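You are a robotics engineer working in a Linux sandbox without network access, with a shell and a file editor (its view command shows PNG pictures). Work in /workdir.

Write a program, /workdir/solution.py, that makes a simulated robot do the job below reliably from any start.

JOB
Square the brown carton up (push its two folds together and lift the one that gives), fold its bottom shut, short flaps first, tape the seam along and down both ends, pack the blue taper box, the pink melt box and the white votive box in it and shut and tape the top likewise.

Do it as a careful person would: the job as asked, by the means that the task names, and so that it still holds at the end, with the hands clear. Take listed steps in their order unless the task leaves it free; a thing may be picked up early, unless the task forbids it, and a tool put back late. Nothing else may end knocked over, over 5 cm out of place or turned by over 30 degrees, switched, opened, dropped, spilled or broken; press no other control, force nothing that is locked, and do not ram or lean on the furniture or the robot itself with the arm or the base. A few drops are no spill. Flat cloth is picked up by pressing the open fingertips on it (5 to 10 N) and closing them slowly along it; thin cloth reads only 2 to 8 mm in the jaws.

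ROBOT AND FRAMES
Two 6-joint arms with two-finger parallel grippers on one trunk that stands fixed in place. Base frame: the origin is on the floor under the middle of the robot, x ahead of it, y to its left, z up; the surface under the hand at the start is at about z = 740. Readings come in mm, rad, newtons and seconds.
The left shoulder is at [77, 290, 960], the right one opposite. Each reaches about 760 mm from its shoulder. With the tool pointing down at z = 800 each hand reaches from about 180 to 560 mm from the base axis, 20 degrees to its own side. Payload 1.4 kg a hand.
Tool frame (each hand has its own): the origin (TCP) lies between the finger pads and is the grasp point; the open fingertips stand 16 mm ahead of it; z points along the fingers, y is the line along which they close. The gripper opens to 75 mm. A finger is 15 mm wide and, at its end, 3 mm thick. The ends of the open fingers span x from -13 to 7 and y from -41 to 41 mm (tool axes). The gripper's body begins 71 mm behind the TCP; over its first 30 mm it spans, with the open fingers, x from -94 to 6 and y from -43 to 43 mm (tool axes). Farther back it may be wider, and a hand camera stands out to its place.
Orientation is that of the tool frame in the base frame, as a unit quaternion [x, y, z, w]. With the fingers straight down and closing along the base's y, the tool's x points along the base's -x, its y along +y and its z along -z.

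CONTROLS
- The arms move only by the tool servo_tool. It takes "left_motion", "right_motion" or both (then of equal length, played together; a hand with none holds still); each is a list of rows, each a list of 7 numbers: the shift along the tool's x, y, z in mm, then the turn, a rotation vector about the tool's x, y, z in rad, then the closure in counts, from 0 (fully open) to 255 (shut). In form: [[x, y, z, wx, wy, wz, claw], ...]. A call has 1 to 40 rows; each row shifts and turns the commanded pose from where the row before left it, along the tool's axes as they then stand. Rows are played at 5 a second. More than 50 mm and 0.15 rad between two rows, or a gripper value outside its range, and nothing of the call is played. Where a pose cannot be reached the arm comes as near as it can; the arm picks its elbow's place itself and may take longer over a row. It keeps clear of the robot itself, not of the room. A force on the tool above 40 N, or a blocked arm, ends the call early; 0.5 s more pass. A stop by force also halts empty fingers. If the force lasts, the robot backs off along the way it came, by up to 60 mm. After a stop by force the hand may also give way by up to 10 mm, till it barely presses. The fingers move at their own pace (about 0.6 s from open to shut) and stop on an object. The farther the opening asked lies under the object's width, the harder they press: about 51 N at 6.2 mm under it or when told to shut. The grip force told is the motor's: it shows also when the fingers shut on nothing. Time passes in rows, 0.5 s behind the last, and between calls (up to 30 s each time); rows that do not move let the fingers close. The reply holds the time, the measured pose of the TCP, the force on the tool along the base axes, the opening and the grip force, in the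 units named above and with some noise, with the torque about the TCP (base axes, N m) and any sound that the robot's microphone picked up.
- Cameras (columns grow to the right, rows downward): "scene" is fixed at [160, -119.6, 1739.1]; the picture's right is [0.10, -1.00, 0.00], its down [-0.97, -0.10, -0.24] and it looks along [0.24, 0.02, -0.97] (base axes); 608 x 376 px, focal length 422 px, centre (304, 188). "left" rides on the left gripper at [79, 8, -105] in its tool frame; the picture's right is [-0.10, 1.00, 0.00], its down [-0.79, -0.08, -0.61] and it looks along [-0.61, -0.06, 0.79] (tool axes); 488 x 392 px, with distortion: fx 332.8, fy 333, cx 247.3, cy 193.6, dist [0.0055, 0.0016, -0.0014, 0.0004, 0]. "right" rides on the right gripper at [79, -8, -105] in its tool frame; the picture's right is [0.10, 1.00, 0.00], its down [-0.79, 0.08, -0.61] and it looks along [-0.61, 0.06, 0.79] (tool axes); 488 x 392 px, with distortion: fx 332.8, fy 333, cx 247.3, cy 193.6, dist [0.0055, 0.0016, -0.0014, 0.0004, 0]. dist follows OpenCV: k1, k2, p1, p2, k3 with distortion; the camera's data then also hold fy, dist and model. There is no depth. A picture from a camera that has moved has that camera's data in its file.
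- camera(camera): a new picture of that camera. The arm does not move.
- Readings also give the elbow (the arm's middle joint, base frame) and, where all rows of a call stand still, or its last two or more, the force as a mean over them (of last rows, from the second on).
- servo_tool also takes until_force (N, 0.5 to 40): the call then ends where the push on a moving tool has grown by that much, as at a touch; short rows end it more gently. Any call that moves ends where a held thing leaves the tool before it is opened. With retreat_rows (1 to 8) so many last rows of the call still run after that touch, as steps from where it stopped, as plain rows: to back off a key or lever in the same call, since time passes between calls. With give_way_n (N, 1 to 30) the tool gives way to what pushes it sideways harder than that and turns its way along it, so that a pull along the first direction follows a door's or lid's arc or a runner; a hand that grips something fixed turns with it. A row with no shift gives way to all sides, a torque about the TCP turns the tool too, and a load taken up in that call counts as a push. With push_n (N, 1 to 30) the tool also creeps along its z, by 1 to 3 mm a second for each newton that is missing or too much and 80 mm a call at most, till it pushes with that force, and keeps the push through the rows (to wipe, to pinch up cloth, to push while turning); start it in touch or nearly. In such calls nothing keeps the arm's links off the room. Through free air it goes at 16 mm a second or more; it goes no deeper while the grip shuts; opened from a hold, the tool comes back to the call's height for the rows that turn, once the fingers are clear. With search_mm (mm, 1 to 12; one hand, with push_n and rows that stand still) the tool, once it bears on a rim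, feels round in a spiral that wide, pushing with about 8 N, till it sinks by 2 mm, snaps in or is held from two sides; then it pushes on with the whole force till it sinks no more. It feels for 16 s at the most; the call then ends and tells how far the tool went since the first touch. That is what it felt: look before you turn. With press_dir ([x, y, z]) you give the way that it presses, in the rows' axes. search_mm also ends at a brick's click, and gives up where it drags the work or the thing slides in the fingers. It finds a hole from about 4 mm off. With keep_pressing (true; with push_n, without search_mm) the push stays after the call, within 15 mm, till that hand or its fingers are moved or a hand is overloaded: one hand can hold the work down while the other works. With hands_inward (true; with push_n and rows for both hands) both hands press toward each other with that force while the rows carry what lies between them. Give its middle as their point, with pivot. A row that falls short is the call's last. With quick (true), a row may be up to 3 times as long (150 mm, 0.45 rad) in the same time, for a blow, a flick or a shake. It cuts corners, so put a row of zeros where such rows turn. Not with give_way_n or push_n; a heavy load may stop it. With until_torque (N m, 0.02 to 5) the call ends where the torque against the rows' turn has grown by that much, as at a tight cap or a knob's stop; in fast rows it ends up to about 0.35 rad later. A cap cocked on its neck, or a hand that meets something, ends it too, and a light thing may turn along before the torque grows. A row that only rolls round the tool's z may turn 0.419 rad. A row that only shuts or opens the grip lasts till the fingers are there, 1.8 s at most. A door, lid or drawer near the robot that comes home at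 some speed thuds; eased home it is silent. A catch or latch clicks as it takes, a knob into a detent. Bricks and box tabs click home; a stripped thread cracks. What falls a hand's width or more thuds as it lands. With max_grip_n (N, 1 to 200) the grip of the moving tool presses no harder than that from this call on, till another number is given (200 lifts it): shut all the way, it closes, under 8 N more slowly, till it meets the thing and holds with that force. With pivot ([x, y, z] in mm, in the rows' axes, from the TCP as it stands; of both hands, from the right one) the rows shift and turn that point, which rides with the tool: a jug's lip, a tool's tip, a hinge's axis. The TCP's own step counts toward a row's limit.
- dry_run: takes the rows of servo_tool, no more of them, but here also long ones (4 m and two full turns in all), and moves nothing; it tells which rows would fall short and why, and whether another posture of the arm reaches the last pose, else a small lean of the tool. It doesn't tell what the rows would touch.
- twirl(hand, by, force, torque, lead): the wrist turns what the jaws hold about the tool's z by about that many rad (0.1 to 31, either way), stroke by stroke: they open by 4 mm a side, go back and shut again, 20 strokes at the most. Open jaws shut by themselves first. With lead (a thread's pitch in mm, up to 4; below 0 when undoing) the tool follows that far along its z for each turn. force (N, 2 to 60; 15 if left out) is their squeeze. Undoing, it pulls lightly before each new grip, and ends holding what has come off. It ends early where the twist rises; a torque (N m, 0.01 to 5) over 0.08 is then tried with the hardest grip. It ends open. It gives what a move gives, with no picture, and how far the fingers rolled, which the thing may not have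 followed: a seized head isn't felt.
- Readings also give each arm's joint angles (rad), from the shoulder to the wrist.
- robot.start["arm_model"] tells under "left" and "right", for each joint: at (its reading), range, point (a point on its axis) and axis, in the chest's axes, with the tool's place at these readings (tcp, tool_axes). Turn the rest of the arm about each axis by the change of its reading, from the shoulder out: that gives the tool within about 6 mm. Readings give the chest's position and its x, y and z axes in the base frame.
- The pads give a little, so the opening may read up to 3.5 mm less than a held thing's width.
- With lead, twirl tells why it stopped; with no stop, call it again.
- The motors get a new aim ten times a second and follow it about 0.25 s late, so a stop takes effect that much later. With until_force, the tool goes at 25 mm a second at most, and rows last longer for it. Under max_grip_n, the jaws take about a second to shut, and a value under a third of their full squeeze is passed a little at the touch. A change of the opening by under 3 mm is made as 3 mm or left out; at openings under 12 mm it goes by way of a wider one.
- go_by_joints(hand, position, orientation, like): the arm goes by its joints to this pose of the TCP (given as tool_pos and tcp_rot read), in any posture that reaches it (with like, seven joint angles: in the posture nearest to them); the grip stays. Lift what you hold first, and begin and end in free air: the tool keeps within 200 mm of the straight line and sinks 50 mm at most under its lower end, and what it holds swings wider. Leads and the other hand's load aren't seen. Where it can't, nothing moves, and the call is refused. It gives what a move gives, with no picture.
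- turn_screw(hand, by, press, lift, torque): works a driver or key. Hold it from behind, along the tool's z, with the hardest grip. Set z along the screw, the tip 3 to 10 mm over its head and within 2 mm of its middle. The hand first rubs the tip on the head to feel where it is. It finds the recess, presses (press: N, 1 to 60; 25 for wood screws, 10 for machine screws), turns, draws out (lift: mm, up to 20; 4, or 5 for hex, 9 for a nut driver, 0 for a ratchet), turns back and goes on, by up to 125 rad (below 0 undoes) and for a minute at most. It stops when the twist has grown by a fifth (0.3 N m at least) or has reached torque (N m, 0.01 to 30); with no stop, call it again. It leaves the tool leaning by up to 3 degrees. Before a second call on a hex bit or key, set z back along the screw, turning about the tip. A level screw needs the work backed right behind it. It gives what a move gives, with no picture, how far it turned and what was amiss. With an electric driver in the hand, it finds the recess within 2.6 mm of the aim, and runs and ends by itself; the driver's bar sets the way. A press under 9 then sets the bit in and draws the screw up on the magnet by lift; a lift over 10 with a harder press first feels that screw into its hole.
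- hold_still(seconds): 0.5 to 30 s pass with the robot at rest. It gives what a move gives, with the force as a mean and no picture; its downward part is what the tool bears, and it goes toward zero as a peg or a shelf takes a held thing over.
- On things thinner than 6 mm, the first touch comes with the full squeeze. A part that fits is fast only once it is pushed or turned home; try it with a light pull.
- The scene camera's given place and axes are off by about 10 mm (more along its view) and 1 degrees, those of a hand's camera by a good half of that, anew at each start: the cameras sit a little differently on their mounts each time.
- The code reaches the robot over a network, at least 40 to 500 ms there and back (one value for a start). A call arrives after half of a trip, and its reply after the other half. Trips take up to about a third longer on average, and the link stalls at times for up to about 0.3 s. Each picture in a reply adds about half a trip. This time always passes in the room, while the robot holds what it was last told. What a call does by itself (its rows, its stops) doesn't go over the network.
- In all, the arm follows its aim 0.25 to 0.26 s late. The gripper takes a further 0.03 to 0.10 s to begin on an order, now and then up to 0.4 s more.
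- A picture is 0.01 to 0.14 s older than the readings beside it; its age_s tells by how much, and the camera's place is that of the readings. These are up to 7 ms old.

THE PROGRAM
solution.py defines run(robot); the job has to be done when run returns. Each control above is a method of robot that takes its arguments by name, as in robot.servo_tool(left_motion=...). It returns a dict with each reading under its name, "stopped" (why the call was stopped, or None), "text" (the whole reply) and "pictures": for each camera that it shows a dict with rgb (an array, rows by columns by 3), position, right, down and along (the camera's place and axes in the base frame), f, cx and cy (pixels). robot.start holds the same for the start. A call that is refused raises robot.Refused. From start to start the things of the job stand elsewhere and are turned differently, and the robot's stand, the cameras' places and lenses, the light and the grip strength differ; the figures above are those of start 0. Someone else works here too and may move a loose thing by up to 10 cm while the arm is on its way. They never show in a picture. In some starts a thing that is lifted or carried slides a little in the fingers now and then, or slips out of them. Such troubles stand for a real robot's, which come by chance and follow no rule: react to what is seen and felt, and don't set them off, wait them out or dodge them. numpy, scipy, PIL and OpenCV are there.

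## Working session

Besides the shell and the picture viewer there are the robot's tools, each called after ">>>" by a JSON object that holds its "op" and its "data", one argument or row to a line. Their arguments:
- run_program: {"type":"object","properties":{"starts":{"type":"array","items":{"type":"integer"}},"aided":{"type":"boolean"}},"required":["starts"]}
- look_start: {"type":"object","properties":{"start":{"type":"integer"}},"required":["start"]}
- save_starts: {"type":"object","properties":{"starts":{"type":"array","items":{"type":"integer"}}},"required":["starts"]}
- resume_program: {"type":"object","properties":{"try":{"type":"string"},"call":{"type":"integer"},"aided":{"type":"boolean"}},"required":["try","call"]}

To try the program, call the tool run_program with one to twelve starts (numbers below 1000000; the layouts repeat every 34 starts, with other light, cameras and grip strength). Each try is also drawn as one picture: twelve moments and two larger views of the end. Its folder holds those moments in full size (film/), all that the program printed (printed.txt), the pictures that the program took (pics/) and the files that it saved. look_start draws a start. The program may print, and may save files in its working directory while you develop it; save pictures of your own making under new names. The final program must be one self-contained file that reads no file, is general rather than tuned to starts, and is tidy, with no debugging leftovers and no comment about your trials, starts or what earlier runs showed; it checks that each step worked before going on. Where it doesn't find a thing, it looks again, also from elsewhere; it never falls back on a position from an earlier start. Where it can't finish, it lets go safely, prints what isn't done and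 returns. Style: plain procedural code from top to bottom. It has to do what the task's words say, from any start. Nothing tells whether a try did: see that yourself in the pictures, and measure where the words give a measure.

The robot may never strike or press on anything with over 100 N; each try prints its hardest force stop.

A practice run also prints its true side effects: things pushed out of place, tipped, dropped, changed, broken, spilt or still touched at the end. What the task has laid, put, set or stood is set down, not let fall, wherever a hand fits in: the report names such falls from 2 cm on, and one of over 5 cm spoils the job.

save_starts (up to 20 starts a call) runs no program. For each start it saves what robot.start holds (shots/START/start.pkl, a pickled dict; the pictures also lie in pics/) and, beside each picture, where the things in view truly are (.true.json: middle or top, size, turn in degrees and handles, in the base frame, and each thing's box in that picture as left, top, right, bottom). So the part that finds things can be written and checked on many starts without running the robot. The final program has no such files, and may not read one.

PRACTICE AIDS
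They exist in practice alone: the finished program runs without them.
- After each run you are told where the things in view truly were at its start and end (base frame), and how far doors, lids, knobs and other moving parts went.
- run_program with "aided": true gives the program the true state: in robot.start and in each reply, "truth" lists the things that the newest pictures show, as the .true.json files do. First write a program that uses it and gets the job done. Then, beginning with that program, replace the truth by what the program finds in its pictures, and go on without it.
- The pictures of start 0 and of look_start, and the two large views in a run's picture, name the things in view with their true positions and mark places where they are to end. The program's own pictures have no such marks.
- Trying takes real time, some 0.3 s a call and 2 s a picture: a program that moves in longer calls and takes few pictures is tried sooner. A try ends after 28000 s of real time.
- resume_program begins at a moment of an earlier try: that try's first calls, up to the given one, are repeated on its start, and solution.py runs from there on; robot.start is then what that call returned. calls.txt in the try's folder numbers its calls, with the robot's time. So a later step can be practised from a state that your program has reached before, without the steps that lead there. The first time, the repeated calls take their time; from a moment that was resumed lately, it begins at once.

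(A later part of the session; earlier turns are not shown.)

```bash
cd /workdir && cat lib0.py
```

```text
import math, time, json, pickle, os
import numpy as np
import cv2
from scipy.spatial.transform import Rotation as Rot
np.set_printoptions(precision=1, suppress=True, linewidth=160)
S = {}
LOG = []
HANDS = ('left', 'right')
JOINTS = [0, 1, 3, 4, 5, 6]
X, Y, Z = np.eye(3)
def V(*a): return np.array(a, float)
def unit(v):
    v = np.asarray(v, float); return v / np.linalg.norm(v)
def frame(z, x):
    z = unit(z); x = np.asarray(x, float); x = unit(x - z * (x @ z))
    return np.column_stack([x, np.cross(z, x), z])
def rodr(a, t):
    K = np.array([[0, -a[2], a[1]], [a[2], 0, -a[0]], [-a[1], a[0], 0]])
    return np.eye(3) + math.sin(t) * K + (1 - math.cos(t)) * K @ K
def rot(axis, deg):
    return rodr(unit(axis), math.radians(deg))
def rotvec(R): return Rot.from_matrix(R).as_rotvec()
DOWN = frame([0, 0, -1], [-1, 0, 0])
def fk(h, q):
    m = S['arm'][h]
    R = np.eye(3); t = np.zeros(3); pts = []; axs = []
    for i in range(6):
        pts.append(R @ m['pt'][i] + t); axs.append(R @ m['ax'][i])
        Ri = rodr(m['ax'][i], q[i] - m['at'][i]); t = t + R @ (m['pt'][i] - Ri @ m['pt'][i]); R = R @ Ri
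    return R @ m['p'] + t, R @ m['R'], np.array(pts), np.array(axs)
def ik(h, p, R, q0, it=40):
    m = S['arm'][h]
    q = np.array(q0, float)
    for k in range(it):
        pp, RR, pts, axs = fk(h, q)
        e = np.r_[p - pp, 200 * rotvec(R @ RR.T)]
        if np.linalg.norm(e) < 0.1: break
        Jm = np.vstack([np.cross(axs, pp - pts).T, 200 * axs.T])
        dq = np.linalg.solve(Jm.T @ Jm + 30 * np.eye(6), Jm.T @ e)
        dq *= min(1, 0.4 / np.abs(dq).max())
        q = np.clip(q + dq, m['rng'][:, 0] + 0.02, m['rng'][:, 1] - 0.02)
    return q, np.linalg.norm(e)
def solve(h, p, R, q0):
    m = S['arm'][h]; d = p - m['pt'][0]; home = m['p'] - m['pt'][0]
    turn = m['at'][0] + math.atan2(d[1], d[0]) - math.atan2(home[1], home[0])
    for seed in (q0, *(np.r_[turn, m['at'][1:5], roll] for roll in (0, -1.5, 1.5))):
        q, e = ik(h, p, R, seed, 80)
        if e < 2: return q
    print('UNREACHABLE end', h, p, R[:, 2] * 100, 'e %.0f' % e, np.degrees(q)); raise RuntimeError('unreachable')
def joints(h): return np.array(S['last'][h + '_joint angles'])[JOINTS]
def pose(h):
    r = S['last']
    return np.array(r[h + '_tool_pos'], float), Rot.from_quat(r[h + '_tcp_rot']).as_matrix()
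LAG = np.radians([0.4, 1.0, 1.05, 1.3, 1.0, 0.85])
STIFF = np.array([80, 80, 80, 10, 10, 10.0])
def begin(robot, run=None, n=0):
    S['robot'] = robot; S['last'] = robot.start
    S['arm'] = {}; S['n'] = n; S['states'] = {}
    if isinstance(robot.start.get('truth'), list): S['seen'] = S['truth'] = {t['name']: t for t in robot.start['truth']}
    if run:
        old = pickle.load(open('/workdir/runs/%s/states.pkl' % run, 'rb'))
        S['arm'] = old['arm']; S['states'] = {k: v for k, v in old['states'].items() if k <= n}
        S['hand'], S['mem'] = pickle.loads(S['states'][max(S['states'])])
        S['truth'] = {**(S['mem'].get('truth') or {}), **S.get('truth', {})}
        if 'left_tool_pos' not in S['last']: call('hold_still', seconds=0.5)
        return
    d = robot.start
    c = np.array(d['chest position']); S['hand'] = {}; S['mem'] = {}
    for h in HANDS:
        m = d['arm_model'][h]
        S['arm'][h] = dict(at=np.array(m['at'])[JOINTS], rng=np.array(m['range'])[JOINTS], pt=np.array(m['point'])[JOINTS] + c,
                           ax=np.array([unit(a) for a in np.array(m['axis'])[JOINTS]]), p=np.array(m['tcp']) + c, R=np.array(m['tool_axes']).T)
        S['hand'][h] = dict(side=np.zeros(6), claw=0, load=None)
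        resync(h)
def keep():
    S['mem']['last'] = {k: v for k, v in S['last'].items() if k not in ('pictures', 'arm_model')}; S['mem']['truth'] = S.get('truth')
    S['states'][S['n']] = pickle.dumps((S['hand'], S['mem']))
    pickle.dump(dict(states=S['states'], arm=S['arm']), open('states.pkl', 'wb')); pickle.dump(LOG, open('log.pkl', 'wb'))
def call(name, **kw):
    r = getattr(S['robot'], name)(**kw); S['n'] += 1
    if 'left_tool_pos' in r: S['last'] = r
    if isinstance(r.get('truth'), list):
        S['seen'] = {t['name']: t for t in r['truth']}; S['truth'] = {**S.get('truth', {}), **S['seen']}
    return r
def notes(r):
    return ' | '.join(l for l in r['text'].split('\n') if not (l.startswith(('stops so far', 'left_', 'right_', 'time_s', 'chest', 'left joints', 'right joints', 'truth'))))
def between(a, b, t):
    return a[0] + (b[0] - a[0]) * t, a[1] @ Rot.from_rotvec(rotvec(a[1].T @ b[1]) * t).as_matrix()
def order(h, q, side, force=None):
    """The pose to command so that the soft joints come to q (and the tool pushes with force)."""
    load = S['hand'][h]['load']
    p, R, pts, axs = fk(h, q)
    tau = np.zeros(6)
    if load is not None: tau += np.cross(axs, p + R @ load[1] - pts) @ Z * load[0] / 1000
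    if force is not None: tau += np.cross(axs, p + R @ force[1] - pts) @ force[0] / 1000
    rng = S['arm'][h]['rng']
    return fk(h, np.clip(q + LAG * side + tau / STIFF, rng[:, 0] + 0.005, rng[:, 1] - 0.005))[:2]
def blend(a, b, t):
    if a is None and b is None: return None
    a = a or (0 * b[0], b[1]); b = b or (0 * a[0], a[1])
    return a[0] + (b[0] - a[0]) * t, a[1] + (b[1] - a[1]) * t
def resync(h):
    H = S['hand'][h]
    H['q'] = joints(h); H['goal'] = fk(h, H['q'])[:2]; H['aim'] = order(h, H['q'], H['side'], H.get('force'))
def resync_on(h, point, normal):
    """Like resync, but a point of the tool keeps its aim along the normal of what it presses on."""
    H = S['hand'][h]; old = H['goal']; p, R = pose(h)
    normal = np.atleast_2d(normal); p = p + (normal @ (old[0] + old[1] @ point - p - R @ point)) @ normal
    H['q'] = ik(h, p, R, joints(h))[0]; H['goal'] = p, R; H['aim'] = order(h, H['q'], H['side'], H.get('force'))
def goal(h): return S['hand'][h]['goal']
def spans(a, b, step, turn):
    return max(1, int(math.ceil(max(np.linalg.norm(a[0] - b[0]) / step, np.linalg.norm(rotvec(a[1].T @ b[1])) / turn) - 1e-6)))
def play(ways, step=30, turn=0.11, quiet=False, free=False, rest=0, swing=False, **kw):
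    """ways: hand -> list of (p, R, claw, force); all of the same length"""
    hs = list(ways); seq = {}
    for h in hs:
        H = S['hand'][h]
        if free: resync(h)
        seq[h] = [dict(goal=H['goal'], aim=H['aim'], q=H['q'], side=H['side'], claw=H['claw'], force=H.get('force'))]
    for i in range(len(ways[hs[0]])):
        to = {}
        for h in hs:
            p, R, c, f = (list(ways[h][i]) + [None] * 3)[:4]
            a = seq[h][-1]
            to[h] = (a['goal'][0] if p is None else np.asarray(p, float), a['goal'][1] if R is None else R, a['claw'] if c is None else c, f)
        m = max(spans(seq[h][-1]['goal'], to[h], step, turn) for h in hs)
        frm = {h: seq[h][-1]['goal'] for h in hs}; f0 = {h: seq[h][-1]['force'] for h in hs}
        if swing:
            qa = {h: seq[h][-1]['q'] for h in hs}; qb = {h: solve(h, *to[h][:2], qa[h]) for h in hs}
            m = max(m, *(int(np.abs(qb[h] - qa[h]).max() / (1.3 * turn)) for h in hs))
        for k in range(m):
            nxt = {}
            for h in hs:
                a = seq[h][-1]
                g = fk(h, qa[h] + (qb[h] - qa[h]) * (k + 1) / m)[:2] if swing else between(frm[h], to[h], (k + 1) / m)
                q, e = ik(h, *g, a['q'])
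                if e > (15 if S.get('lenient') else 2):
                    print('UNREACHABLE', h, 'way', i, 'row', k, 'of', m, g[0], g[1][:, 2] * 100, 'e %.0f' % e, np.degrees(q)); raise RuntimeError('unreachable')
                side = np.clip(a['side'] + (q - a['q']) / 0.003, -1, 1)
                f = blend(f0[h], to[h][3], (k + 1) / m)
                nxt[h] = dict(goal=g, q=q, side=side, claw=to[h][2], force=f, aim=order(h, q, side, f))
            parts = max(spans(seq[h][-1]['aim'], nxt[h]['aim'], 48, 0.145) for h in hs)
            for h in hs:
                a = seq[h][-1]
                seq[h] += [dict(nxt[h], aim=between(a['aim'], nxt[h]['aim'], (j + 1) / parts)) for j in range(parts)]
    for h in hs: seq[h] += [seq[h][-1]] * rest
    total = len(seq[hs[0]]) - 1
    for i in range(0, total, 40):
        args = {}
        for h in hs:
            part = seq[h][i:i + 41]
            args[h + '_motion'] = [[*(a['aim'][1].T @ (b['aim'][0] - a['aim'][0])).tolist(), *rotvec(a['aim'][1].T @ b['aim'][1]).tolist(), b['claw']] for a, b in zip(part, part[1:])]
        r = call('servo_tool', **args, **kw)
        short = 'out of reach' in r['text']
        for h in hs:
            S['hand'][h].update(seq[h][min(i + 40, total)])
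            if r['stopped'] or short or 'push_n' in kw or 'give_way_n' in kw: resync(h)
            if 'is now the measured' in r['text']: S['hand'][h].update(aim=pose(h), side=np.zeros(6), force=None)
            LOG.append(dict(h=h, qd=seq[h][min(i + 40, total)]['q'], side=S['hand'][h]['side'], q=joints(h), F=r[h + '_ft_force'], M=r[h + '_moment'], stopped=r['stopped'], n=S['n']))
        keep()
        if r['stopped'] or short: break
    if not quiet or notes(r) and quiet != 2:
        out = '#%d' % S['n']
        for h in hs:
            q, Q = pose(h); p, R = seq[h][-1]['goal']
            out += ' %s %s e%s r%s F%s w%.0f' % (h[0].upper(), ints(p), ints(q - p), ints(np.degrees(rotvec(Q @ R.T))), ints(r[h + '_ft_force']), r[h + '_gripper_width'])
        print(out, notes(r))
    if short and not S.get('lenient'): raise RuntimeError('short')
    return r
def ints(v): return '(' + ','.join('%d' % round(a) for a in v) + ')'
def move(h, p=None, R=None, claw=None, **kw):
    return play({h: [(p, R, claw)]}, **kw)
def go(ways, tol=2.0, tries=2, **kw):
    """Free-air move that ends on its last poses by the readings."""
    r = play(ways, free=True, rest=1, quiet=True, **kw)
    ends = {h: goal(h) for h in ways}
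    for k in range(tries):
        off = {h: [ends[h]] for h in ways if np.linalg.norm(pose(h)[0] - ends[h][0]) > tol or np.linalg.norm(rotvec(pose(h)[1].T @ ends[h][1])) > tol / 100}
        if not off or notes(r): break
        r = play(off, free=True, rest=1, quiet=True)
    return r
TIP = V(-3, 0, 16)
def push(p, R, f=None, claw=None):
    return (*tip(p, R), claw, None if f is None else (np.asarray(f, float), TIP))
def tip(p, R):
    """Tool pose that puts the fingertips at p."""
    return np.asarray(p, float) - R @ V(-3, 0, 16), R
def grip(h, claw, n=4, **kw):
    return play({h: [(None, None, claw)] * n}, **kw)
def look(c):
    r = call('camera', camera=c); keep()
    if 'heard' in r['text']: print('   (look)', r['text'][r['text'].index('heard'):].split('\n')[0])
    return r['pictures'][c]
def aim(h, target, direction, dist, xdir):
    """Tool pose whose camera sees target from dist along direction in the free upper half of its picture."""
    s = 1 if h == 'left' else -1
    R = frame(direction, xdir) @ frame([-0.40, -0.04 * s, 0.92], [1, 0, 0]).T
    return np.asarray(target, float) - unit(direction) * dist - R @ V(79, 8 * s, -105), R
def tell(*names):
    for n in names:
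        for k, t in (S['truth'] or {}).items():
            if n in k: print('   T', k.replace('brown carton', 'bc'), {a: b for a, b in t.items() if a in ('centre', 'top', 'yaw', 'tilt', 'now', 'handles', 'axis')})
def state(tag=''):
    T = S.get('seen', {}); out = '   ' + tag
    for k, t in sorted(T.items()):
        if k == 'brown carton': out += ' root%s y%d t%d' % (ints(t['centre']), t['yaw'], t['tilt'])
        elif k.startswith('brown carton') and 'now' in t and abs(t['now']) > 2.5 and 'back wall' not in k: out += ' %s=%d' % (''.join(w[0] for w in k.split()[2:]), t['now'])
        elif 'gun' in k and S.get('gun'): out += ' gun%s y%d t%d' % (ints(t['centre']), t['yaw'], t['tilt'])
        elif 'tape' in k and 'taper' not in k and 'gun' not in k: out += ' ' + str(t)
    print(out)
def ang(n): return S['truth'].get('brown carton ' + n, {}).get('now')
def dry(ways):
    args = {}
    for h, way in ways.items():
        a = S['hand'][h]['aim']; rows = []
        for b in way:
            rows.append([*(a[1].T @ (b[0] - a[0])).tolist(), *rotvec(a[1].T @ b[1]).tolist(), S['hand'][h]['claw']]); a = b
        args[h + '_motion'] = rows
    r = S['robot'].dry_run(**args); S['n'] += 1
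    return r['text']
def tipat(h):
    p, R = pose(h); return p + R @ TIP
def settle(h, p, R, tol=1.0, tries=5, log=False):
    """Creeps onto a pose by the readings, from one side for each joint."""
    H = S['hand'][h]
    for k in range(tries):
        now = pose(h); err = np.linalg.norm(now[0] + now[1] @ TIP - p - R @ TIP)
        if log: print('      settle', (now[0] + now[1] @ TIP - p - R @ TIP), np.degrees(rotvec(now[1] @ R.T)))
        if err < tol: break
        q0 = joints(h); q, e = ik(h, p, R, q0)
        q = q + q0 - ik(h, *now, q0)[0]
        d = q - q0
        d[np.abs(d) < np.radians([0.08, 0.08, 0.08, 0.15, 0.15, 0.4])] = 0
        side = np.where(d == 0, H['side'], H['side'] + 0.7 * (np.sign(d) - H['side']))
        a = order(h, q0, H['side']); b = order(h, q0 + 0.9 * d, side)
        rows = []
        for j in range(2):
            u, w = between(a, b, j / 2), between(a, b, (j + 1) / 2)
            rows.append([*(u[1].T @ (w[0] - u[0])).tolist(), *rotvec(u[1].T @ w[1]).tolist(), H['claw']])
        call('servo_tool', **{h + '_motion': rows + [[0] * 6 + [H['claw']]]})
        moved = (joints(h) - q0) * np.sign(d) > np.maximum(0.25 * np.abs(d), np.radians(0.06))
        H['side'] = np.where(moved, np.sign(d), np.clip(side + 0.9 * d / LAG, -1, 1))
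        resync(h)
    keep()
def cosd(a): return math.cos(math.radians(a))
def sind(a): return math.sin(math.radians(a))
def side_pose(h, c, e, psi, out=0, f=0, g=30, claw=0, cam=1):
    m = -e if h == 'left' else e
    a = np.cross(Z, e); rho = Z * cosd(psi) - a * sind(psi)
    R = frame(-m * cosd(g) - rho * sind(g), cam * rho)
    return push(c + m * (108.5 + out), R, -m * f, claw)
def both(*rows):
    return {h: [side_pose(h, *r) for r in rows] for h in HANDS}
def lying():
    t = S['truth']['brown carton']; e = rot(Z, t['yaw']) @ X; a = np.cross(Z, e); phi = ang('left wall') or ang('right wall') or 180 - ang('back wall')
    return V(*t['centre']) + Z * (3.5 + 150 * sind(phi)) + e * 150 * cosd(phi) - a * 50.5, e
def standing():
    t = S['truth']['brown carton']; e = rot(Z, t['yaw']) @ X; n = np.cross(Z, e); phi = ang('left wall') or ang('right wall') or 180 - ang('back wall')
    return V(*t['centre']) + n * (1.75 + 75 * sind(phi)) + e * 75 * cosd(phi), e, n
def lean(h, p, tilt, x, az=None):
    """Fingers leaning away from the shoulder, tool x as near x as it goes."""
    d = unit((p - S['arm'][h]['pt'][0]) * [1, 1, 0]) if az is None else az
    return frame(d * sind(tilt) - Z * cosd(tilt), x)
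from scipy.optimize import least_squares
def nearest(h, p, R, point=TIP, w=(1, 1, 0.5), margin=8):
    """The orientation nearest to R in which the arm brings a point of the tool to p; w weighs the turns about the tool's axes."""
    m = S['arm'][h]; lo, hi = m['rng'][:, 0] + np.radians(margin + V(0, 0, 10, 0, 0, 0)), m['rng'][:, 1] - math.radians(margin)
    W = 40 * np.diag(w) @ R.T
    def miss(q):
        pp, RR = fk(h, q)[:2]
        return np.r_[pp + RR @ point - p, W @ rotvec(RR @ R.T)]
    def slope(q):
        pp, RR, pts, axs = fk(h, q)
        return np.vstack([np.cross(axs, pp + RR @ point - pts).T, W @ axs.T])
    q = m['at'].copy(); q[5] = 0; d = p - m['pt'][0]; now = fk(h, q)
    q[0] += math.atan2(d[1], d[0]) - math.atan2(*(now[0] - m['pt'][0])[1::-1])
    fit = least_squares(miss, np.clip(q, lo, hi), slope, bounds=(lo, hi), xtol=1e-3, ftol=1e-4, max_nfev=60)
    return fk(h, fit.x)[1]
def hinges():
    """name -> (middle of the upper hinge, inward normal) from the truth."""
    t = S['truth']['brown carton']; e = rot(Z, t['yaw']) @ X; phi = ang('left wall') or ang('right wall') or 180 - ang('back wall')
    n = rot(Z, phi) @ e; r = V(*t['centre']); m = np.cross(n, Z); k = np.cross(Z, e)
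    return dict(left=(r - e * 105 + n * 75 + Z * 47, m), right=(r + e * 105 + n * 75 + Z * 47, -m), front=(r + Z * 50.5, k), back=(r + n * 150 + k * 3.5 + Z * 50.5, -k))
def pinch_pose(h, hinge, m, b, r=60, s=0, skew=None):
    d = Z * cosd(b) + m * sind(b); t = np.cross(Z, m)
    if t @ (hinge - S['arm'][h]['pt'][0]) < 0: t = -t
    p = hinge + d * r + t * s
    return p, frame(-d * cosd(skew) + t * sind(skew), -t)
def park(h):
    sg = 1 if h == 'left' else -1
    q = S['hand'][h]['q'].copy(); q[1] -= 0.15
    go({h: [fk(h, q)[:2], (V(300, 330 * sg, 1060), rot(Y, -20) @ DOWN)]}, swing=True, tries=0)
def along(h, hinge, m):
    t = np.cross(Z, m)
    return t if t @ (hinge - S['arm'][h]['pt'][0]) > 0 else -t
def outline(h, q, held=()):
    """Points on the hand, the wrist and the forearm, with their radii."""
    p, R, pts, axs = fk(h, q); w = 37.5 * (1 - S['hand'][h]['claw'] / 255)
    hand = [(x, s * (w + y), z, r) for s in (-1, 1) for x, y, z, r in ((-3, 0, 8, 10), (-15, 3, -20, 22), (-15, 12, -55, 25), (-50, 12, -60, 25), (-80, 15, -62, 20))]
    hand += [(-44, 0, -110, 45), (-44, 0, -170, 45), (40, 0, -120, 12), (93, 0, -118, 22), *held]
    hand = np.array(hand, float); arm = [pts[2] + (pts[3] - pts[2]) * t for t in (0.3, 0.55, 0.8, 1)] + [pts[4]]
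    return np.vstack([p + hand[:, :3] @ R.T, arm]), np.r_[hand[:, 3], [45] * 5]
def clearance(h, q, blocks, held=()):
    P, r = outline(h, q, held); gap = P[:, 2] - 740
    for c, e, half, top in blocks:
        d = P - c; out = np.column_stack([np.abs(d @ e) - half[0], np.abs(d @ np.cross(Z, e)) - half[1], P[:, 2] - top])
        gap = np.minimum(gap, np.linalg.norm(np.maximum(out, 0), axis=1) + np.minimum(out.max(1), 0))
    return (gap - r).min()
def raised(h, q, dz):
    p, R = fk(h, q)[:2]; q1, e = ik(h, p + Z * dz, R, q)
    if e < 1 and q1[2] > 0.6 and abs(q1[3]) < 1.42: return q1
    q1 = q.copy()
    for k in range(12):
        pp, RR, pts, axs = fk(h, q1); J = np.cross(axs, pp - pts).T[:, :3]
        q1[:3] += np.linalg.solve(J.T @ J + 100 * np.eye(3), J.T @ (p + Z * dz - pp)) * 0.7
        q1[2] = max(q1[2], min(q[2], 0.6))
    rng = S['arm'][h]['rng']
    return np.clip(q1, rng[:, 0] + 0.05, rng[:, 1] - 0.05)
def travel(h, p, R, claw=None, blocks=None, held=(), want=25, tries=1):
    if blocks is None: blocks = S['blocks']()
    qa = joints(h); qb = solve(h, p, R, qa); ends = [min(want, clearance(h, q, blocks, held) - 3) for q in (qa, qb)]; best = None
    for up, down in sorted(((a, b) for a in range(0, 281, 40) for b in range(0, 281, 40)), key=sum):
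        qs = [qa, raised(h, qa, up), raised(h, qb, down), qb]
        gap = min(clearance(h, qs[1] + (qs[2] - qs[1]) * t, blocks, held) - min(want, ends[0] + 100 * t + up, ends[1] + 100 * (1 - t) + down) for t in np.linspace(0, 1, 21))
        if best is None or gap > best[0]: best = gap, qs, up, down
        if gap >= 0: break
    if best[0] < 0: print('TRAVEL tight', best[0])
    way = [fk(h, q)[:2] for q, keep_it in zip(best[1][1:3], best[2:]) if keep_it]
    return go({h: way + [(p, R, claw)]}, swing=True, tries=tries)
def park(h):
    travel(h, V(300, 330 if h == 'left' else -330, 1060), rot(Y, -20) @ DOWN, tries=0)
def carton_block():
    H = hinges(); c = (H['front'][0] + H['back'][0]) / 2
    return [(c, np.cross(H['front'][1], Z), (118, 88), 993), (V(60, 0, 0), X, (100, 500), 870)]
S['blocks'] = carton_block
```

```bash
cd /workdir && cat lib1.py; echo ------; cat body.py; echo ------; cat mk.sh; echo -----; cat mock.py; echo -----; cat off.py; echo ----; cat t4.py
```

```text
NEAR = V(-25, 0, -3)
def stroke(h, name, end=90, s=0):
    hinge, m = hinges()[name]; t = along(h, hinge, m)
    def at(d, z, tilt, fi=0, fd=0, point=NEAR):
        p = hinge + m * d + Z * z + t * s
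        R = nearest(h, p, frame(-Z * cosd(tilt) - m * sind(tilt), -m), point=point, w=(1, 1, 1), margin=8)
        return p - R @ point, R, 255, (m * fi - Z * fd, point)
    def edge(b, tilt, fi, fd): return (76 * sind(b) - 2 * cosd(b), 76 * cosd(b) + 2 * sind(b), tilt, fi, fd)
    def face(b, tilt, f, r=50): return (r * sind(b) - 2 * cosd(b), r * cosd(b) + 2 * sind(b), tilt, f * min(cosd(b), 0) * 0.5, f, TIP)
    travel(h, *at(-10, 110, 33)[:3], tries=0); go({h: [at(-10, 86, 33)]}, tries=1); state(name)
    steps = [edge(0, 33, 1, 4), edge(14, 33, 2, 8), edge(28, 33, 2, 8), edge(42, 33, 2, 8), edge(56, 33, 1, 8), edge(70, 33, 0, 8), face(82, 28, 8), face(94, 20, 8)]
    if end > 90: steps += [face(110, 15, 6, 53), face(128, 15, 6, 57), face(142, 15, 6, 61), face(150, 15, 6, 63)]
    for st in steps:
        r = play({h: [at(*st)]}, step=8, rest=1, free=True, quiet=True); state(ints(st[:3]) + ' e' + ints(pose(h)[0] - goal(h)[0]) + ' F' + ints(r[h + '_ft_force']))
        if r['stopped']: break
    if end > 90: play({h: [at(*face(125, 15, 3, 57)), at(*face(100, 15, 2, 55)), at(*face(70, 15, 0, 55))]}, step=12, free=True, quiet=True)
    else: play({h: [at(*face(70, 20, 2, 45)), at(*face(40, 20, 0, 50))]}, step=12, free=True, quiet=True)
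    go({h: [at(30, 105, 15, 0, 0, TIP)]}, tries=0)
    state('free')
def roof(s=-55, tilt=35):
    h = 'left'; H = hinges(); c = (H['front'][0] + H['back'][0]) / 2; m = H['back'][1]; t = along(h, c, m)
    def at(z, w, off=0, f=0):
        p = c + t * s + Z * z + m * off
        return push(p, frame(t * sind(tilt) - Z * cosd(tilt), -t), -Z * f, int(255 * (1 - w / 75)))
    travel(h, *at(100, 75)[:3], tries=0); go({h: [at(60, 75)]})
    for st in ((42, 70, 0, 4), (30, 58, 0, 10), (18, 46, 0, 12), (8, 40, 0, 13), (4, 40, 0, 14), (3, 40, 0, 16)):
        r = play({h: [at(*st)]}, step=8, rest=2, free=True); state(str(st))
def gunframe():
    t = S['truth']['green tape gun']; G = rot(Z, t['yaw'])
    return V(*t['centre']) + G @ V(141, -52, 0), G
def hold(tau, cam, L=195, up=0):
    return V(-L, 35, up), frame(V(sind(tau), 0, -cosd(tau)), cam * V(cosd(tau), 0, sind(tau)))
def onto(o, G, H, back=0):
    R = G @ H[1]
    return o + G @ H[0] - R[:, 2] * back, R
def inuse(P, s, al):
    u = -(s * cosd(al) + Z * sind(al)); v = -s * sind(al) + Z * cosd(al)
    return P, np.column_stack([u, v, np.cross(u, v)])
def tape_setup():
    h = 'right'; M = S['mem']
    if 'H' not in M:
        M['c'] = V(476.4, -88.9, 916.5); M['s'] = unit(V(-55.9, 82.9, 0))
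        old = pickle.loads(pickle.load(open('/workdir/runs/047_start18/states.pkl', 'rb'))['states'][135])[1]['last']
        p, R = np.array(old['right_tool_pos']), Rot.from_quat(old['right_tcp_rot']).as_matrix()
        G = inuse(M['c'], M['s'], 90.3)[1]; o = V(571, -233, 1001) + G @ V(141, -52, 0); M['H'] = (G.T @ (p - o), G.T @ R)
    c, s, H = M['c'], M['s'], M['H']; n = np.cross(Z, s); ROLLER = H[1].T @ -H[0]
    def at(d, z, al, fs=0, fd=0):
        p, R = onto(*inuse(c + s * d + Z * z, s, al), H)
        return p, R, None, (s * fs - Z * fd, ROLLER)
    def step(st, normal=None, pics=(), v=5):
        if normal is None: resync(h)
        else: resync_on(h, ROLLER, normal)
        r = play({h: [at(*st)]}, step=v, turn=0.05, rest=1, quiet=2)
        p, R = pose(h); P = p + R @ ROLLER - c; u = R @ H[1].T @ X
        print('#%d' % S['n'], st, 'roller', ints((P @ s, P @ n, P[2])), 'al %.0f lean %.0f' % (math.degrees(math.atan2(-u[2], -u @ s)), math.degrees(u @ n)), notes(r))
        for k in pics: look(k)
    return c, s, at, step
------
def run(robot):
    begin(robot, '050_start18', 157); S['lenient'] = 1; S['gun'] = 1
    c, s, at, step = tape_setup(); B = [s, Z]; LS = ('left', 'scene'); n = np.cross(Z, s)
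    p, R = pose('left'); q = tipat('left'); S['hand']['left']['force'] = (-Z * 14, TIP)
    play({'left': [(p, R)]}, free=True, step=10, rest=1); go({'left': [(p + Z * 25 + s * 10, R, 255)]}, tries=0); state('left off')
    P = c + s * 45 - n * 58 + Z * 2; R = nearest('left', P, frame(-0.5 * s + 0.5 * n - 0.7 * Z, s)); print(R.T @ s, R.T @ n, R.T @ Z)
    go({'left': [push(P + Z * 25, R), push(P + Z * 6, R)]}); play({'left': [push(P, R, -Z * 4)]}, rest=1); resync_on('left', TIP, Z); play({'left': [push(P, R, -Z * 9), push(P, R, -Z * 14), push(P, R, -Z * 18)]}, rest=1); state('on')
    for d, al in ((-20, 75), (20, 70), (45, 62), (70, 52), (92, 42)): step((d, 14.5, al, 0, 5), B)
    look('left'); look('scene'); state()
    step((95, 20, 40, 0, 0), B); step((132, 20, 38), None); step((132, -10, 38), None, ('left',)); step((128, -45, 38), None, LS); state()
    step((119.5, -45, 38, -2), B, ('left',)); state(); step((119.5, -45, 38, -4.5), B, LS); state()
    for al in (46, 54, 62): step((119.5, -45, al, -4.5), B, ('left',))
    state()
------
cat lib0.py lib1.py body.py > solution.py && python mock.py "$@" | grep -E -A6 'MOCK|UNREACH|Error|TRAVEL' | cut -c1-200 | tail -12
-----
"""mock.py START | RUN CALL : runs solution.py on a kinematic stand-in (no physics)."""
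import sys,glob,pickle,os,runpy,numpy as np,kin,lay,traceback
from scipy.spatial.transform import Rotation as Rot
class Mock:
    class Refused(Exception): pass
    def __init__(s,start,run=None,n=0):
        s.M,s.start=kin.load(start); s.q={h:s.M[h]['at'].copy() for h in s.M}; s.truth=list(lay.things(start).values()); s.t=0; s.claw={h:0 for h in s.M}
        s.pics=s.start['pictures']
        if run:
            st=pickle.load(open(run+'/states.pkl','rb'))['states']; H,mem=pickle.loads(st[max(k for k in st if k<=n)])
            s.q={h:H[h]['q'] for h in H}; s.cmd={h:H[h]['aim'] for h in H}
            s.off={h:kin.ik(s.M[h],*H[h]['aim'],H[h]['q'])[0]-H[h]['q'] for h in H}
            if mem.get('truth'): s.truth=[dict(v,name=k) for k,v in mem['truth'].items()]
            s.start=s.reply()
        else:
            s.cmd={h:kin.fk(s.M[h],s.q[h])[:2] for h in s.M}; s.start=dict(s.start,truth=s.truth)
    def reply(s):
        r=dict(time_s=s.t,stopped=None,text='',pictures={},truth=s.truth)
        for h in s.M:
            p,R=kin.fk(s.M[h],s.q[h])[:2]
            r.update({h+'_tool_pos':p.tolist(),h+'_tcp_rot':Rot.from_matrix(R).as_quat().tolist(),h+'_ft_force':[0,0,0],h+'_moment':[0,0,0],h+'_gripper_width':75-s.claw[h]/255*75,h+'_finger_force':0,h+'_joint angles':np.insert(s.q[h],2,0).tolist()})
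        return r
    def servo_tool(s,**kw):
        LAG=np.radians([0.4,1.0,1.05,1.3,1.0,0.85])
        for h in s.M:
            rows=kw.get(h+'_motion') or []
            assert len(rows)<=40
            for r in rows:
                assert np.linalg.norm(r[:3])<=50 and np.linalg.norm(r[3:6])<=0.15 and 0<=r[6]<=255,r
                p,R=s.cmd[h]; s.cmd[h]=(p+R@r[:3],R@Rot.from_rotvec(r[3:6]).as_matrix()); s.claw[h]=r[6]
                q,e=kin.ik(s.M[h],*s.cmd[h],s.q[h])
                if e>3: print('MOCK: out of reach',h,s.cmd[h][0],e)
                s.q[h]=np.clip(s.q[h],q-LAG,q+LAG)
        s.t+=0.8+0.2*max(len(kw.get(h+'_motion') or []) for h in s.M)
        return s.reply()
    def hold_still(s,seconds): s.t+=seconds; return s.reply()
    def camera(s,camera): return dict(pictures={camera:s.pics[camera]},text='',truth=s.truth)
if len(sys.argv)>2:
    run=glob.glob('/workdir/runs/%s*'%sys.argv[1])[0]; r=Mock(int(run.split('start')[1])%34,run,int(sys.argv[2]))
else: r=Mock(int(sys.argv[1]))
os.makedirs('/tmp/mock',exist_ok=True); os.chdir('/tmp/mock')
try: runpy.run_path('/workdir/solution.py')['run'](r); print('MOCK OK, time %.0f'%r.t)
except Exception: print(traceback.format_exc()[-400:])
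-----
"""offline use of lib0/lib1"""
import pickle,glob
exec(open('/workdir/lib0.py').read()); exec(open('/workdir/lib1.py').read())
class Rb: start=pickle.load(open('/workdir/shots/18/start.pkl','rb'))
begin(Rb)
def at_call(run,n):
    st=pickle.load(open(glob.glob('/workdir/runs/%s*'%run)[0]+'/states.pkl','rb'))['states']; H,mem=pickle.loads(st[max(k for k in st if k<=n)])
    S['last']=mem['last']; S['hand']=H; S['mem']=mem; S['truth']=mem.get('truth')
def body(h,q,claw,gun=None):
    S['hand'][h]['claw']=claw
    held=[]
    if gun is not None:
        held=[(*(gun[1].T@(V(u,v,0)-gun[0])),r) for u,v,r in ((-290,35,20),(-250,35,20),(-109,62,58),(-165,40,35),(-50,20,30),(0,0,26))]
    P,r=outline(h,q,held); pts=fk(h,q)[2]
    up=[pts[1]+(pts[2]-pts[1])*t for t in (0,0.33,0.66,1)]
    return np.vstack([P,up]),np.r_[r,[50]*4]
def apart(A,B):
    D=np.linalg.norm(A[0][:,None]-B[0][None],axis=2)-A[1][:,None]-B[1][None]
    return D.min(),np.unravel_index(D.argmin(),D.shape)
def margin(h,q):
    rng=S['arm'][h]['rng']; return np.degrees(np.minimum(q-rng[:,0]-[0,0,0.35,0,0,0],rng[:,1]-q)).min()
----
from off import *
H=hold(20,1,213,5)
for run,n in (('051',167),('050',157),('050',166),('052',168),('052',169),('052',174)):
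    at_call(run,n); L=body('left',joints('left'),S['hand']['left']['claw'])
    print(run,n,apart(L,body('right',joints('right'),180)),apart(L,body('right',joints('right'),180,H)))
def trysolve(h,p,R):
    m=S['arm'][h]
    for seed in np.radians([[0,30,70,40,130,90],[0,30,70,40,130,-90],[0,30,70,0,90,0]]):
        q,e=ik(h,p,R,seed,40)
        if e<1: return q
for top in (917,848):
  for c in ((430,-130),(460,-100),(460,-150),(460,-200)):
    for e in (125,135,145,155):
        c3=V(*c,top); s=rot(Z,e)@X; n=np.cross(Z,s); out='top %d c %s e %d '%(top,c,e)
        P=c3+s*60; R=nearest('left',P,frame(-s*sind(40)-Z*cosd(40),s)); q1=trysolve('left',*tip(P,R))
        P=c3+s*45-n*58; R2=nearest('left',P,frame(-0.4*s+0.55*n-0.7*Z,s)); q2=trysolve('left',*tip(P,R2))
        for d,z,al,ql,cl in ((-135,-55,86,q1,120),(-40,14,78,q1,120),(-40,14,78,q2,255),(45,14,62,q2,255),(132,20,40,q2,255),(120,-50,40,q2,255),(120,-50,65,q2,255)):
            q=trysolve('right',*onto(*inuse(c3+s*d+Z*z,s,al),H))
            out+=' |  -   -' if q is None or ql is None else ' |%3d %3d'%(margin('right',q),apart(body('left',ql,cl),body('right',q,180,H))[0])
        print(out, ints(100*np.array([s,n,Z])@R2[:,2]))
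```

View /workdir/start0/pics/000_scene.png

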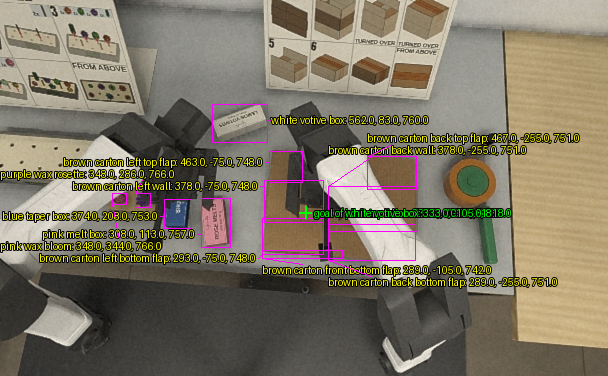

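```bash
cd /workdir && python lay.py; cat lay.py; ls runs/052_start18 runs/052_start18/film | head -40; for r in 017 023 047; do echo "== $r"; awk '/^def run\(robot\)/{f=1} f' runs/${r}_start18/solution.py; done
```

```text
 0 d    0    0 | C  378 -105  -90 | B  374  208    2 | P  308  113   13 | W  562   83  116 | G    -    -    -
 1 d    0  -50 | C  354 -190  -69 | B  305  115  -13 | P  280   -3    1 | W  475   58 -121 | G    -    -    -
 2 d  100  -50 | C    -    -    - | B  456  144  178 | P  389   23 -169 | W  641   47  -28 | G    -    -    -
 3 d   50    0 | C  453 -145  -78 | B  377  168 -171 | P  490   57   -9 | W  612   90  -90 | G    -    -    -
 4 d  150  100 | C  513  -79  -83 | B  479  277 -178 | P  455  144   -8 | W  728  294   58 | G    -    -    -
 5 d   50  100 | C  428  -58  -73 | B  564  310    2 | P  342  209 -169 | W  554  181  -54 | G    -    -    -
 6 d  100  -50 | C  478 -155  -90 | B  448  100    2 | P  423   15   -4 | W  631  120  120 | G    -    -    -
 7 d  100   50 | C  474  -61  -79 | B  721  151 -122 | P  411  109    7 | W  558  176  142 | G    -    -    -
 8 d  100  -50 | C    -    -    - | B  512   73 -124 | P  355   11 -169 | W  368  119   39 | G    -    -    -
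 9 d  150  -50 | C    -    -    - | B  640  112  -19 | P  482  111    6 | W  683    4    2 | G    -    -    -
10 d  100   50 | C  435  -85  -91 | B  485  228    5 | P  465  116  114 | W  613  126 -169 | G    -    -    -
11 d  100 -100 | C  429 -194  -86 | B  622   74 -148 | P  464  -10  149 | W  620  -39    1 | G    -    -    -
12 d  150 -100 | C  488 -231  -99 | B  521   78  -33 | P  436  -44   10 | W  702  -30   24 | G    -    -    -
13 d  150    0 | C  528 -105  -90 | B  458  185  155 | P  473   65   -4 | W  700  106  105 | G    -    -    -
14 d  100  -50 | C    -    -    - | B  469  122   18 | P  393   29  176 | W  672  132   61 | G    -    -    -
15 d    0    0 | C  422 -120 -102 | B  394  181    0 | P  386   63 -177 | W  553   79    2 | G    -    -    -
16 d  100    0 | C  498 -128  -99 | B  429  183    2 | P  395  108   -7 | W  601   84  150 | G    -    -    -
17 d   50    0 | C  428 -105  -90 | B  500  104 -110 | P  359  116 -158 | W  614  112  106 | G    -    -    -
18 d   50   50 | C  428  -55  -90 | B  398  200    2 | P  396  118    5 | W  628  174 -110 | G    -    -    -
19 d    0  -50 | C    -    -    - | B  348  100    2 | P  323   15   -4 | W  546   51   79 | G    -    -    -
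20 d  150  -50 | C  491 -165  -63 | B  461  105   11 | P  436   -2  177 | W  672  -43  -72 | G    -    -    -
21 d   50    0 | C  458 -144 -119 | B  479  169   -7 | P  335   70  -18 | W  563   58  142 | G    -    -    -
22 d  150  100 | C  461  -20  -94 | B  574  238    0 | P  508  168    2 | W  434  309    8 | G    -    -    -
23 d    0   50 | C  411 -144  -12 | B  391  189  -96 | P  538  227   14 | W  541   98  -38 | G  412 -443    6
24 d    0    0 | C  378 -105  -90 | B  348  150    2 | P  323   65   -4 | W  602   99   79 | G    -    -    -
25 d  150  100 | C  510  -60  -87 | B  471  296  -12 | P  403  177   87 | W  659  198  -13 | G    -    -    -
26 d   50    0 | C  375 -165   11 | B  380  178  -10 | P  374   54 -157 | W  514   77 -174 | G    -    -    -
27 d    0    0 | C  419 -142  -98 | B  575  157  -87 | P  394  100  163 | W  275  197   97 | G    -    -    -
28 d   50   50 | C  408  -63  -90 | B  382  196   -5 | P  396  113   -6 | W  555  207  157 | G    -    -    -
29 d  150  -50 | C    -    -    - | B  470  129  -20 | P  549   22    8 | W  740  101   15 | G    -    -    -
30 d   50  -50 | C    -    -    - | B  449  135  -15 | P  346   11 -172 | W  541   23  160 | G    -    -    -
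31 d   50   50 | C  337  -21  -83 | B  388  248   -7 | P  490  130   -2 | W  623  120  107 | G    -    -    -
32 d  100  -50 | C    -    -    - | B  458  126  -12 | P  662  111  -25 | W  484    9  -19 | G    -    -    -
33 d   50 -100 | C    -    -    - | B  374   78 -159 | P  342  -35   18 | W  543    4  152 | G    -    -    -
purple wax rosette 32 [348. 286. 766. 132.  38.  38.  39.] [348. 286. 766. 132.]
teal wax rosette 27 [ 408.  286.  766. -154.   40.   40.   39.] [ 408.  286.  766. -154.]
pink wax bloom 32 [348. 344. 766.  95.  34.  34.  39.] [348. 344. 766.  95.]
concrete candle trough 18 [428. 540. 763. -90. 250. 120.  46.] [428. 540. 763. -90.]
plant board 21 [408. 315. 750. -90. 112. 176.  20.] [408. 315. 750. -90.]
tall wax cactus 10 [ 468.  315.  782. -117.   24.   24.   71.] [ 468.  315.  782. -117.]
yellow wax bloom 10 [348. 736. 766. -53.  34.  34.  39.] [348. 736. 766. -53.]
wooden tube wick 4 [408. 736. 771. -90.   8.   8.  52.] [408. 736. 771. -90.]
green tape gun 1 [ 412. -493.  769.    6.  307.  125.   58.] [ 412. -493.  769.    6.]
import json,glob,numpy as np
def things(s):
    T={}
    for f in glob.glob(f'/workdir/shots/{s}/pics/*.true.json'):
        for t in json.load(open(f))['things']: T[t['name']]=t
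    return T
REF={'purple wax rosette':(348,286),'teal wax rosette':(408,286),'pink wax bloom':(348,344),'plant board':(408,315),'green tape gun':(412,-493),'carton leaflet':(767,-180),'tall wax cactus':(468,315)}
def shift(T):
    for k,v in REF.items():
        if k in T: return np.array(T[k]['centre'][:2])-v
if __name__=='__main__':
  for s in range(34):
    T=things(s); d=shift(T)
    f=lambda n: '%4d %4d %4d'%(*T[n]['centre'][:2],T[n]['yaw']) if n in T else '   -    -    -'
    print('%2d'%s,'d',d if d is None else '%4d %4d'%tuple(d),'| C',f('brown carton'),'| B',f('blue taper box'),'| P',f('pink melt box'),'| W',f('white votive box'),'| G',f('green tape gun'))
  names={}
  for s in range(34):
    T=things(s); d=shift(T)
    for k,t in T.items():
        if 'brown' not in k and ' box' not in k and 'centre' in t and d is not None: names.setdefault(k,[]).append([*(np.array(t['centre'][:2])-d),t['centre'][2],t.get('yaw',0),*t.get('size',[0,0,0])])
  for k,v in names.items(): print(k,len(v),np.min(v,0),np.max(v,0)[:4])
runs/052_start18:
calls.txt
film
film.png
log.pkl
pics
printed.txt
solution.py
states.pkl

runs/052_start18/film:
00_309s.png
01_327s.png
02_327s.png
03_346s.png
04_346s.png
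05_350s.png
06_350s.png
07_357s.png
08_357s.png
09_360s.png
10_360s.png
11_366s.png
== 017
def run(robot):
    begin(robot)
    O = V(50, 50, 0)
    RL = rot(Y, -25) @ rot(Z, -90) @ DOWN; RR = rot(X, 15) @ DOWN
    go({'right': [push(O + [378, -380, 900], RR, claw=255)]}, tries=0)
    go({'left': [push(O + [235, -120, 860], RL, claw=255)], 'right': [push(O + [378, -380, 850], RR, claw=255)]}, tries=0)
    go({'left': [push(O + [235, -120, 755], RL)], 'right': [push(O + [378, -380, 755], RR)]}, tries=0)
    play({'left': [push(O + [235, -120, 738], RL, [0, 0, -2])], 'right': [push(O + [378, -380, 738], RR)]}, step=8, quiet=True)
    z0 = tipat('left')[2]; print('z0', z0)
    look('scene')
    x = 235
    for k in range(4):
        go({'left': [push(O + [x + 3, -120, z0 + 6], RL)]}, tries=0, step=5)
        settle('left', *tip(O + [x + 8, -120, z0 + 6], RL), log=True)
        for dx in (14, 20, 26):
            settle('left', *tip(O + [x + dx, -120, z0 + 6], RL), tol=1.5, tries=3, log=True)
        play({'left': [push(O + [x + 27, -120, z0 + 2], RL, [0, 0, -5])]}, step=3, rest=1, quiet=True); state()
        dz = tipat('left')[2] - z0; print('pressed', dz)
        if 0.5 < dz < 4.5: break
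        x += 8
    play({'left': [push(O + [x + 27, -120, z0 + 2], RL, [0, 0, -10])]}, step=3, rest=1, quiet=True)
    x, y = S['truth']['brown carton']['centre'][:2]
    def arc(a, f=0):
        t = math.radians(a); r = np.interp(a, [0, 15, 45], [148, 148, 130]); R = rot(X, np.interp(a, [0, 15, 60], [15, 15, 50])) @ DOWN
        return push([x, y - 110 - r * math.cos(t), 740 + r * math.sin(t)], R, [0, f, 0])
    play({'right': [arc(a, 4) for a in (0, 0, 4, 8, 16)] + [arc(25, 3), arc(35, 2), arc(45, 1)]}, step=6, rest=1); state()
    now = 45
    for top in (60, 90, 120, 145):
        play({'right': [arc(a) for a in np.arange(now, top + 1, 5)]}, step=12, rest=1); state('top %d' % top)
        if top == 90: look('scene')
        now = max(top - 70, 15)
        play({'right': [arc(a) for a in np.arange(top, now - 1, -5)]}, step=12, rest=1); state('back %d' % now)
    look('scene')
    call('hold_still', seconds=10); state()
== 023
def run(robot):
    begin(robot, '021_start18', 36)
    e = rot(Z, 130) @ X; n = np.cross(Z, e); c = V(455, -74, 866)
    p, R = pose('right')
    go({'right': [(p + Z * 30, nearest('right', p + Z * 30, R, 0 * TIP)), (p + Z * 75, nearest('right', p + Z * 75, R, 0 * TIP)), (p + [40, -110, 75], nearest('right', p + [40, -110, 75], R, 0 * TIP))]}, tries=0)
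    look('scene'); state()
    def at(h, b, r=58, claw=255, up=0):
        m = e if h == 'left' else -e
        p = c + m * 105 + Z * 47 + (Z * cosd(b) - m * sind(b)) * r + (m * cosd(b) + Z * sind(b)) * 6
        tilt = np.interp(b, [0, 90, 135], [30, 25, 15])
        p = p + Z * up
        R = nearest(h, p, frame(-m * sind(tilt) - Z * cosd(tilt), n))
        return push(p, R, None, claw)
    go({'left': [at('left', -25, up=30)], 'right': [at('right', -25, up=40)]}, swing=True, tries=0)
    go({h: [at(h, -18)] for h in HANDS}); look('scene'); state()
    now = 0
    for top in (45, 90, 110, 135):
        play({h: [at(h, b) for b in np.arange(now, top + 1, 5)] for h in HANDS}, step=10, rest=1); look('scene'); state('top %d' % top)
        now = max(top - 70, -10)
        play({h: [at(h, b) for b in np.arange(top, now - 1, -10)] for h in HANDS}, step=15, rest=1, quiet=True); state('back %d' % now)
    play({h: [at(h, now, up=70)] for h in HANDS}, step=15, rest=1, quiet=True); look('scene'); state()
== 047
def run(robot):
    begin(robot, '046_start18', 110); S['lenient'] = 1; S['gun'] = 1
    h = 'right'
    travel(h, V(330, -450, 930), DOWN, 60, tries=0); look('right')
    o, G = gunframe(); H = hold(0, -1, 205)
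    go({h: [onto(o, G, H, 70)]}); go({h: [onto(o, G, H)]}); grip(h, 255, quiet=True)
    p, R = onto(o, G, H); T = rot(Z, 62); p2 = p + V(0, -25, 0)
    play({h: [(p + Z * 20, R), (p2 + Z * 20, T @ R)]}, rest=1, quiet=True)
    play({h: [(p2, T @ R)]}, rest=1, step=10, quiet=True); grip(h, 60, quiet=True); go({h: [(p2 + Z * 110, T @ R)]}, tries=0); look('right'); state('down')
    G = T @ G; o = p2 - G @ H[0]
    if S['truth']['green tape gun']['yaw'] > 30: o, G = gunframe()
    H = hold(20, 1, 210, 6)
    go({h: [onto(o, G, H, 110)]}, swing=True); go({h: [onto(o, G, H)]}); grip(h, 255); look('right')
    S['hand'][h]['load'] = (4, H[1].T @ (V(-110, 50, 0) - H[0]))
    p, R = onto(o, G, H); play({h: [(p + Z * 100 - Y * 20, R)]}, rest=2); look('right'); state('up')
    K = hinges(); c = (K['front'][0] + K['back'][0]) / 2; s = np.cross(K['front'][1], Z); s *= np.sign(s[1]); print(c, s * 100)
    def at(d, z, al, fs=0, fd=0):
        p, R = onto(*inuse(c + s * d + Z * z, s, al), H)
        return p, R, None, (s * fs - Z * fd, H[1].T @ -H[0])
    go({h: [at(-160, -20, 85)]}, swing=True, tries=0); go({h: [at(-135, -55, 85)]}); look('scene'); look('left'); look('right'); state('ready')
    W = -107 - 12.5
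    for st in ((W, -55, 85, 2), (W, -55, 85, 6), (W, -30, 85, 6, -2), (W, -5, 85, 6, -2), (-116, 10, 85, 6, 3), (-105, 14.5, 85, 4, 8), (-70, 14.5, 80, 4, 10), (-30, 14.5, 80, 4, 10)):
        play({h: [at(*st)]}, step=6, rest=2); look('scene'); look('left'); state(str(st))
```

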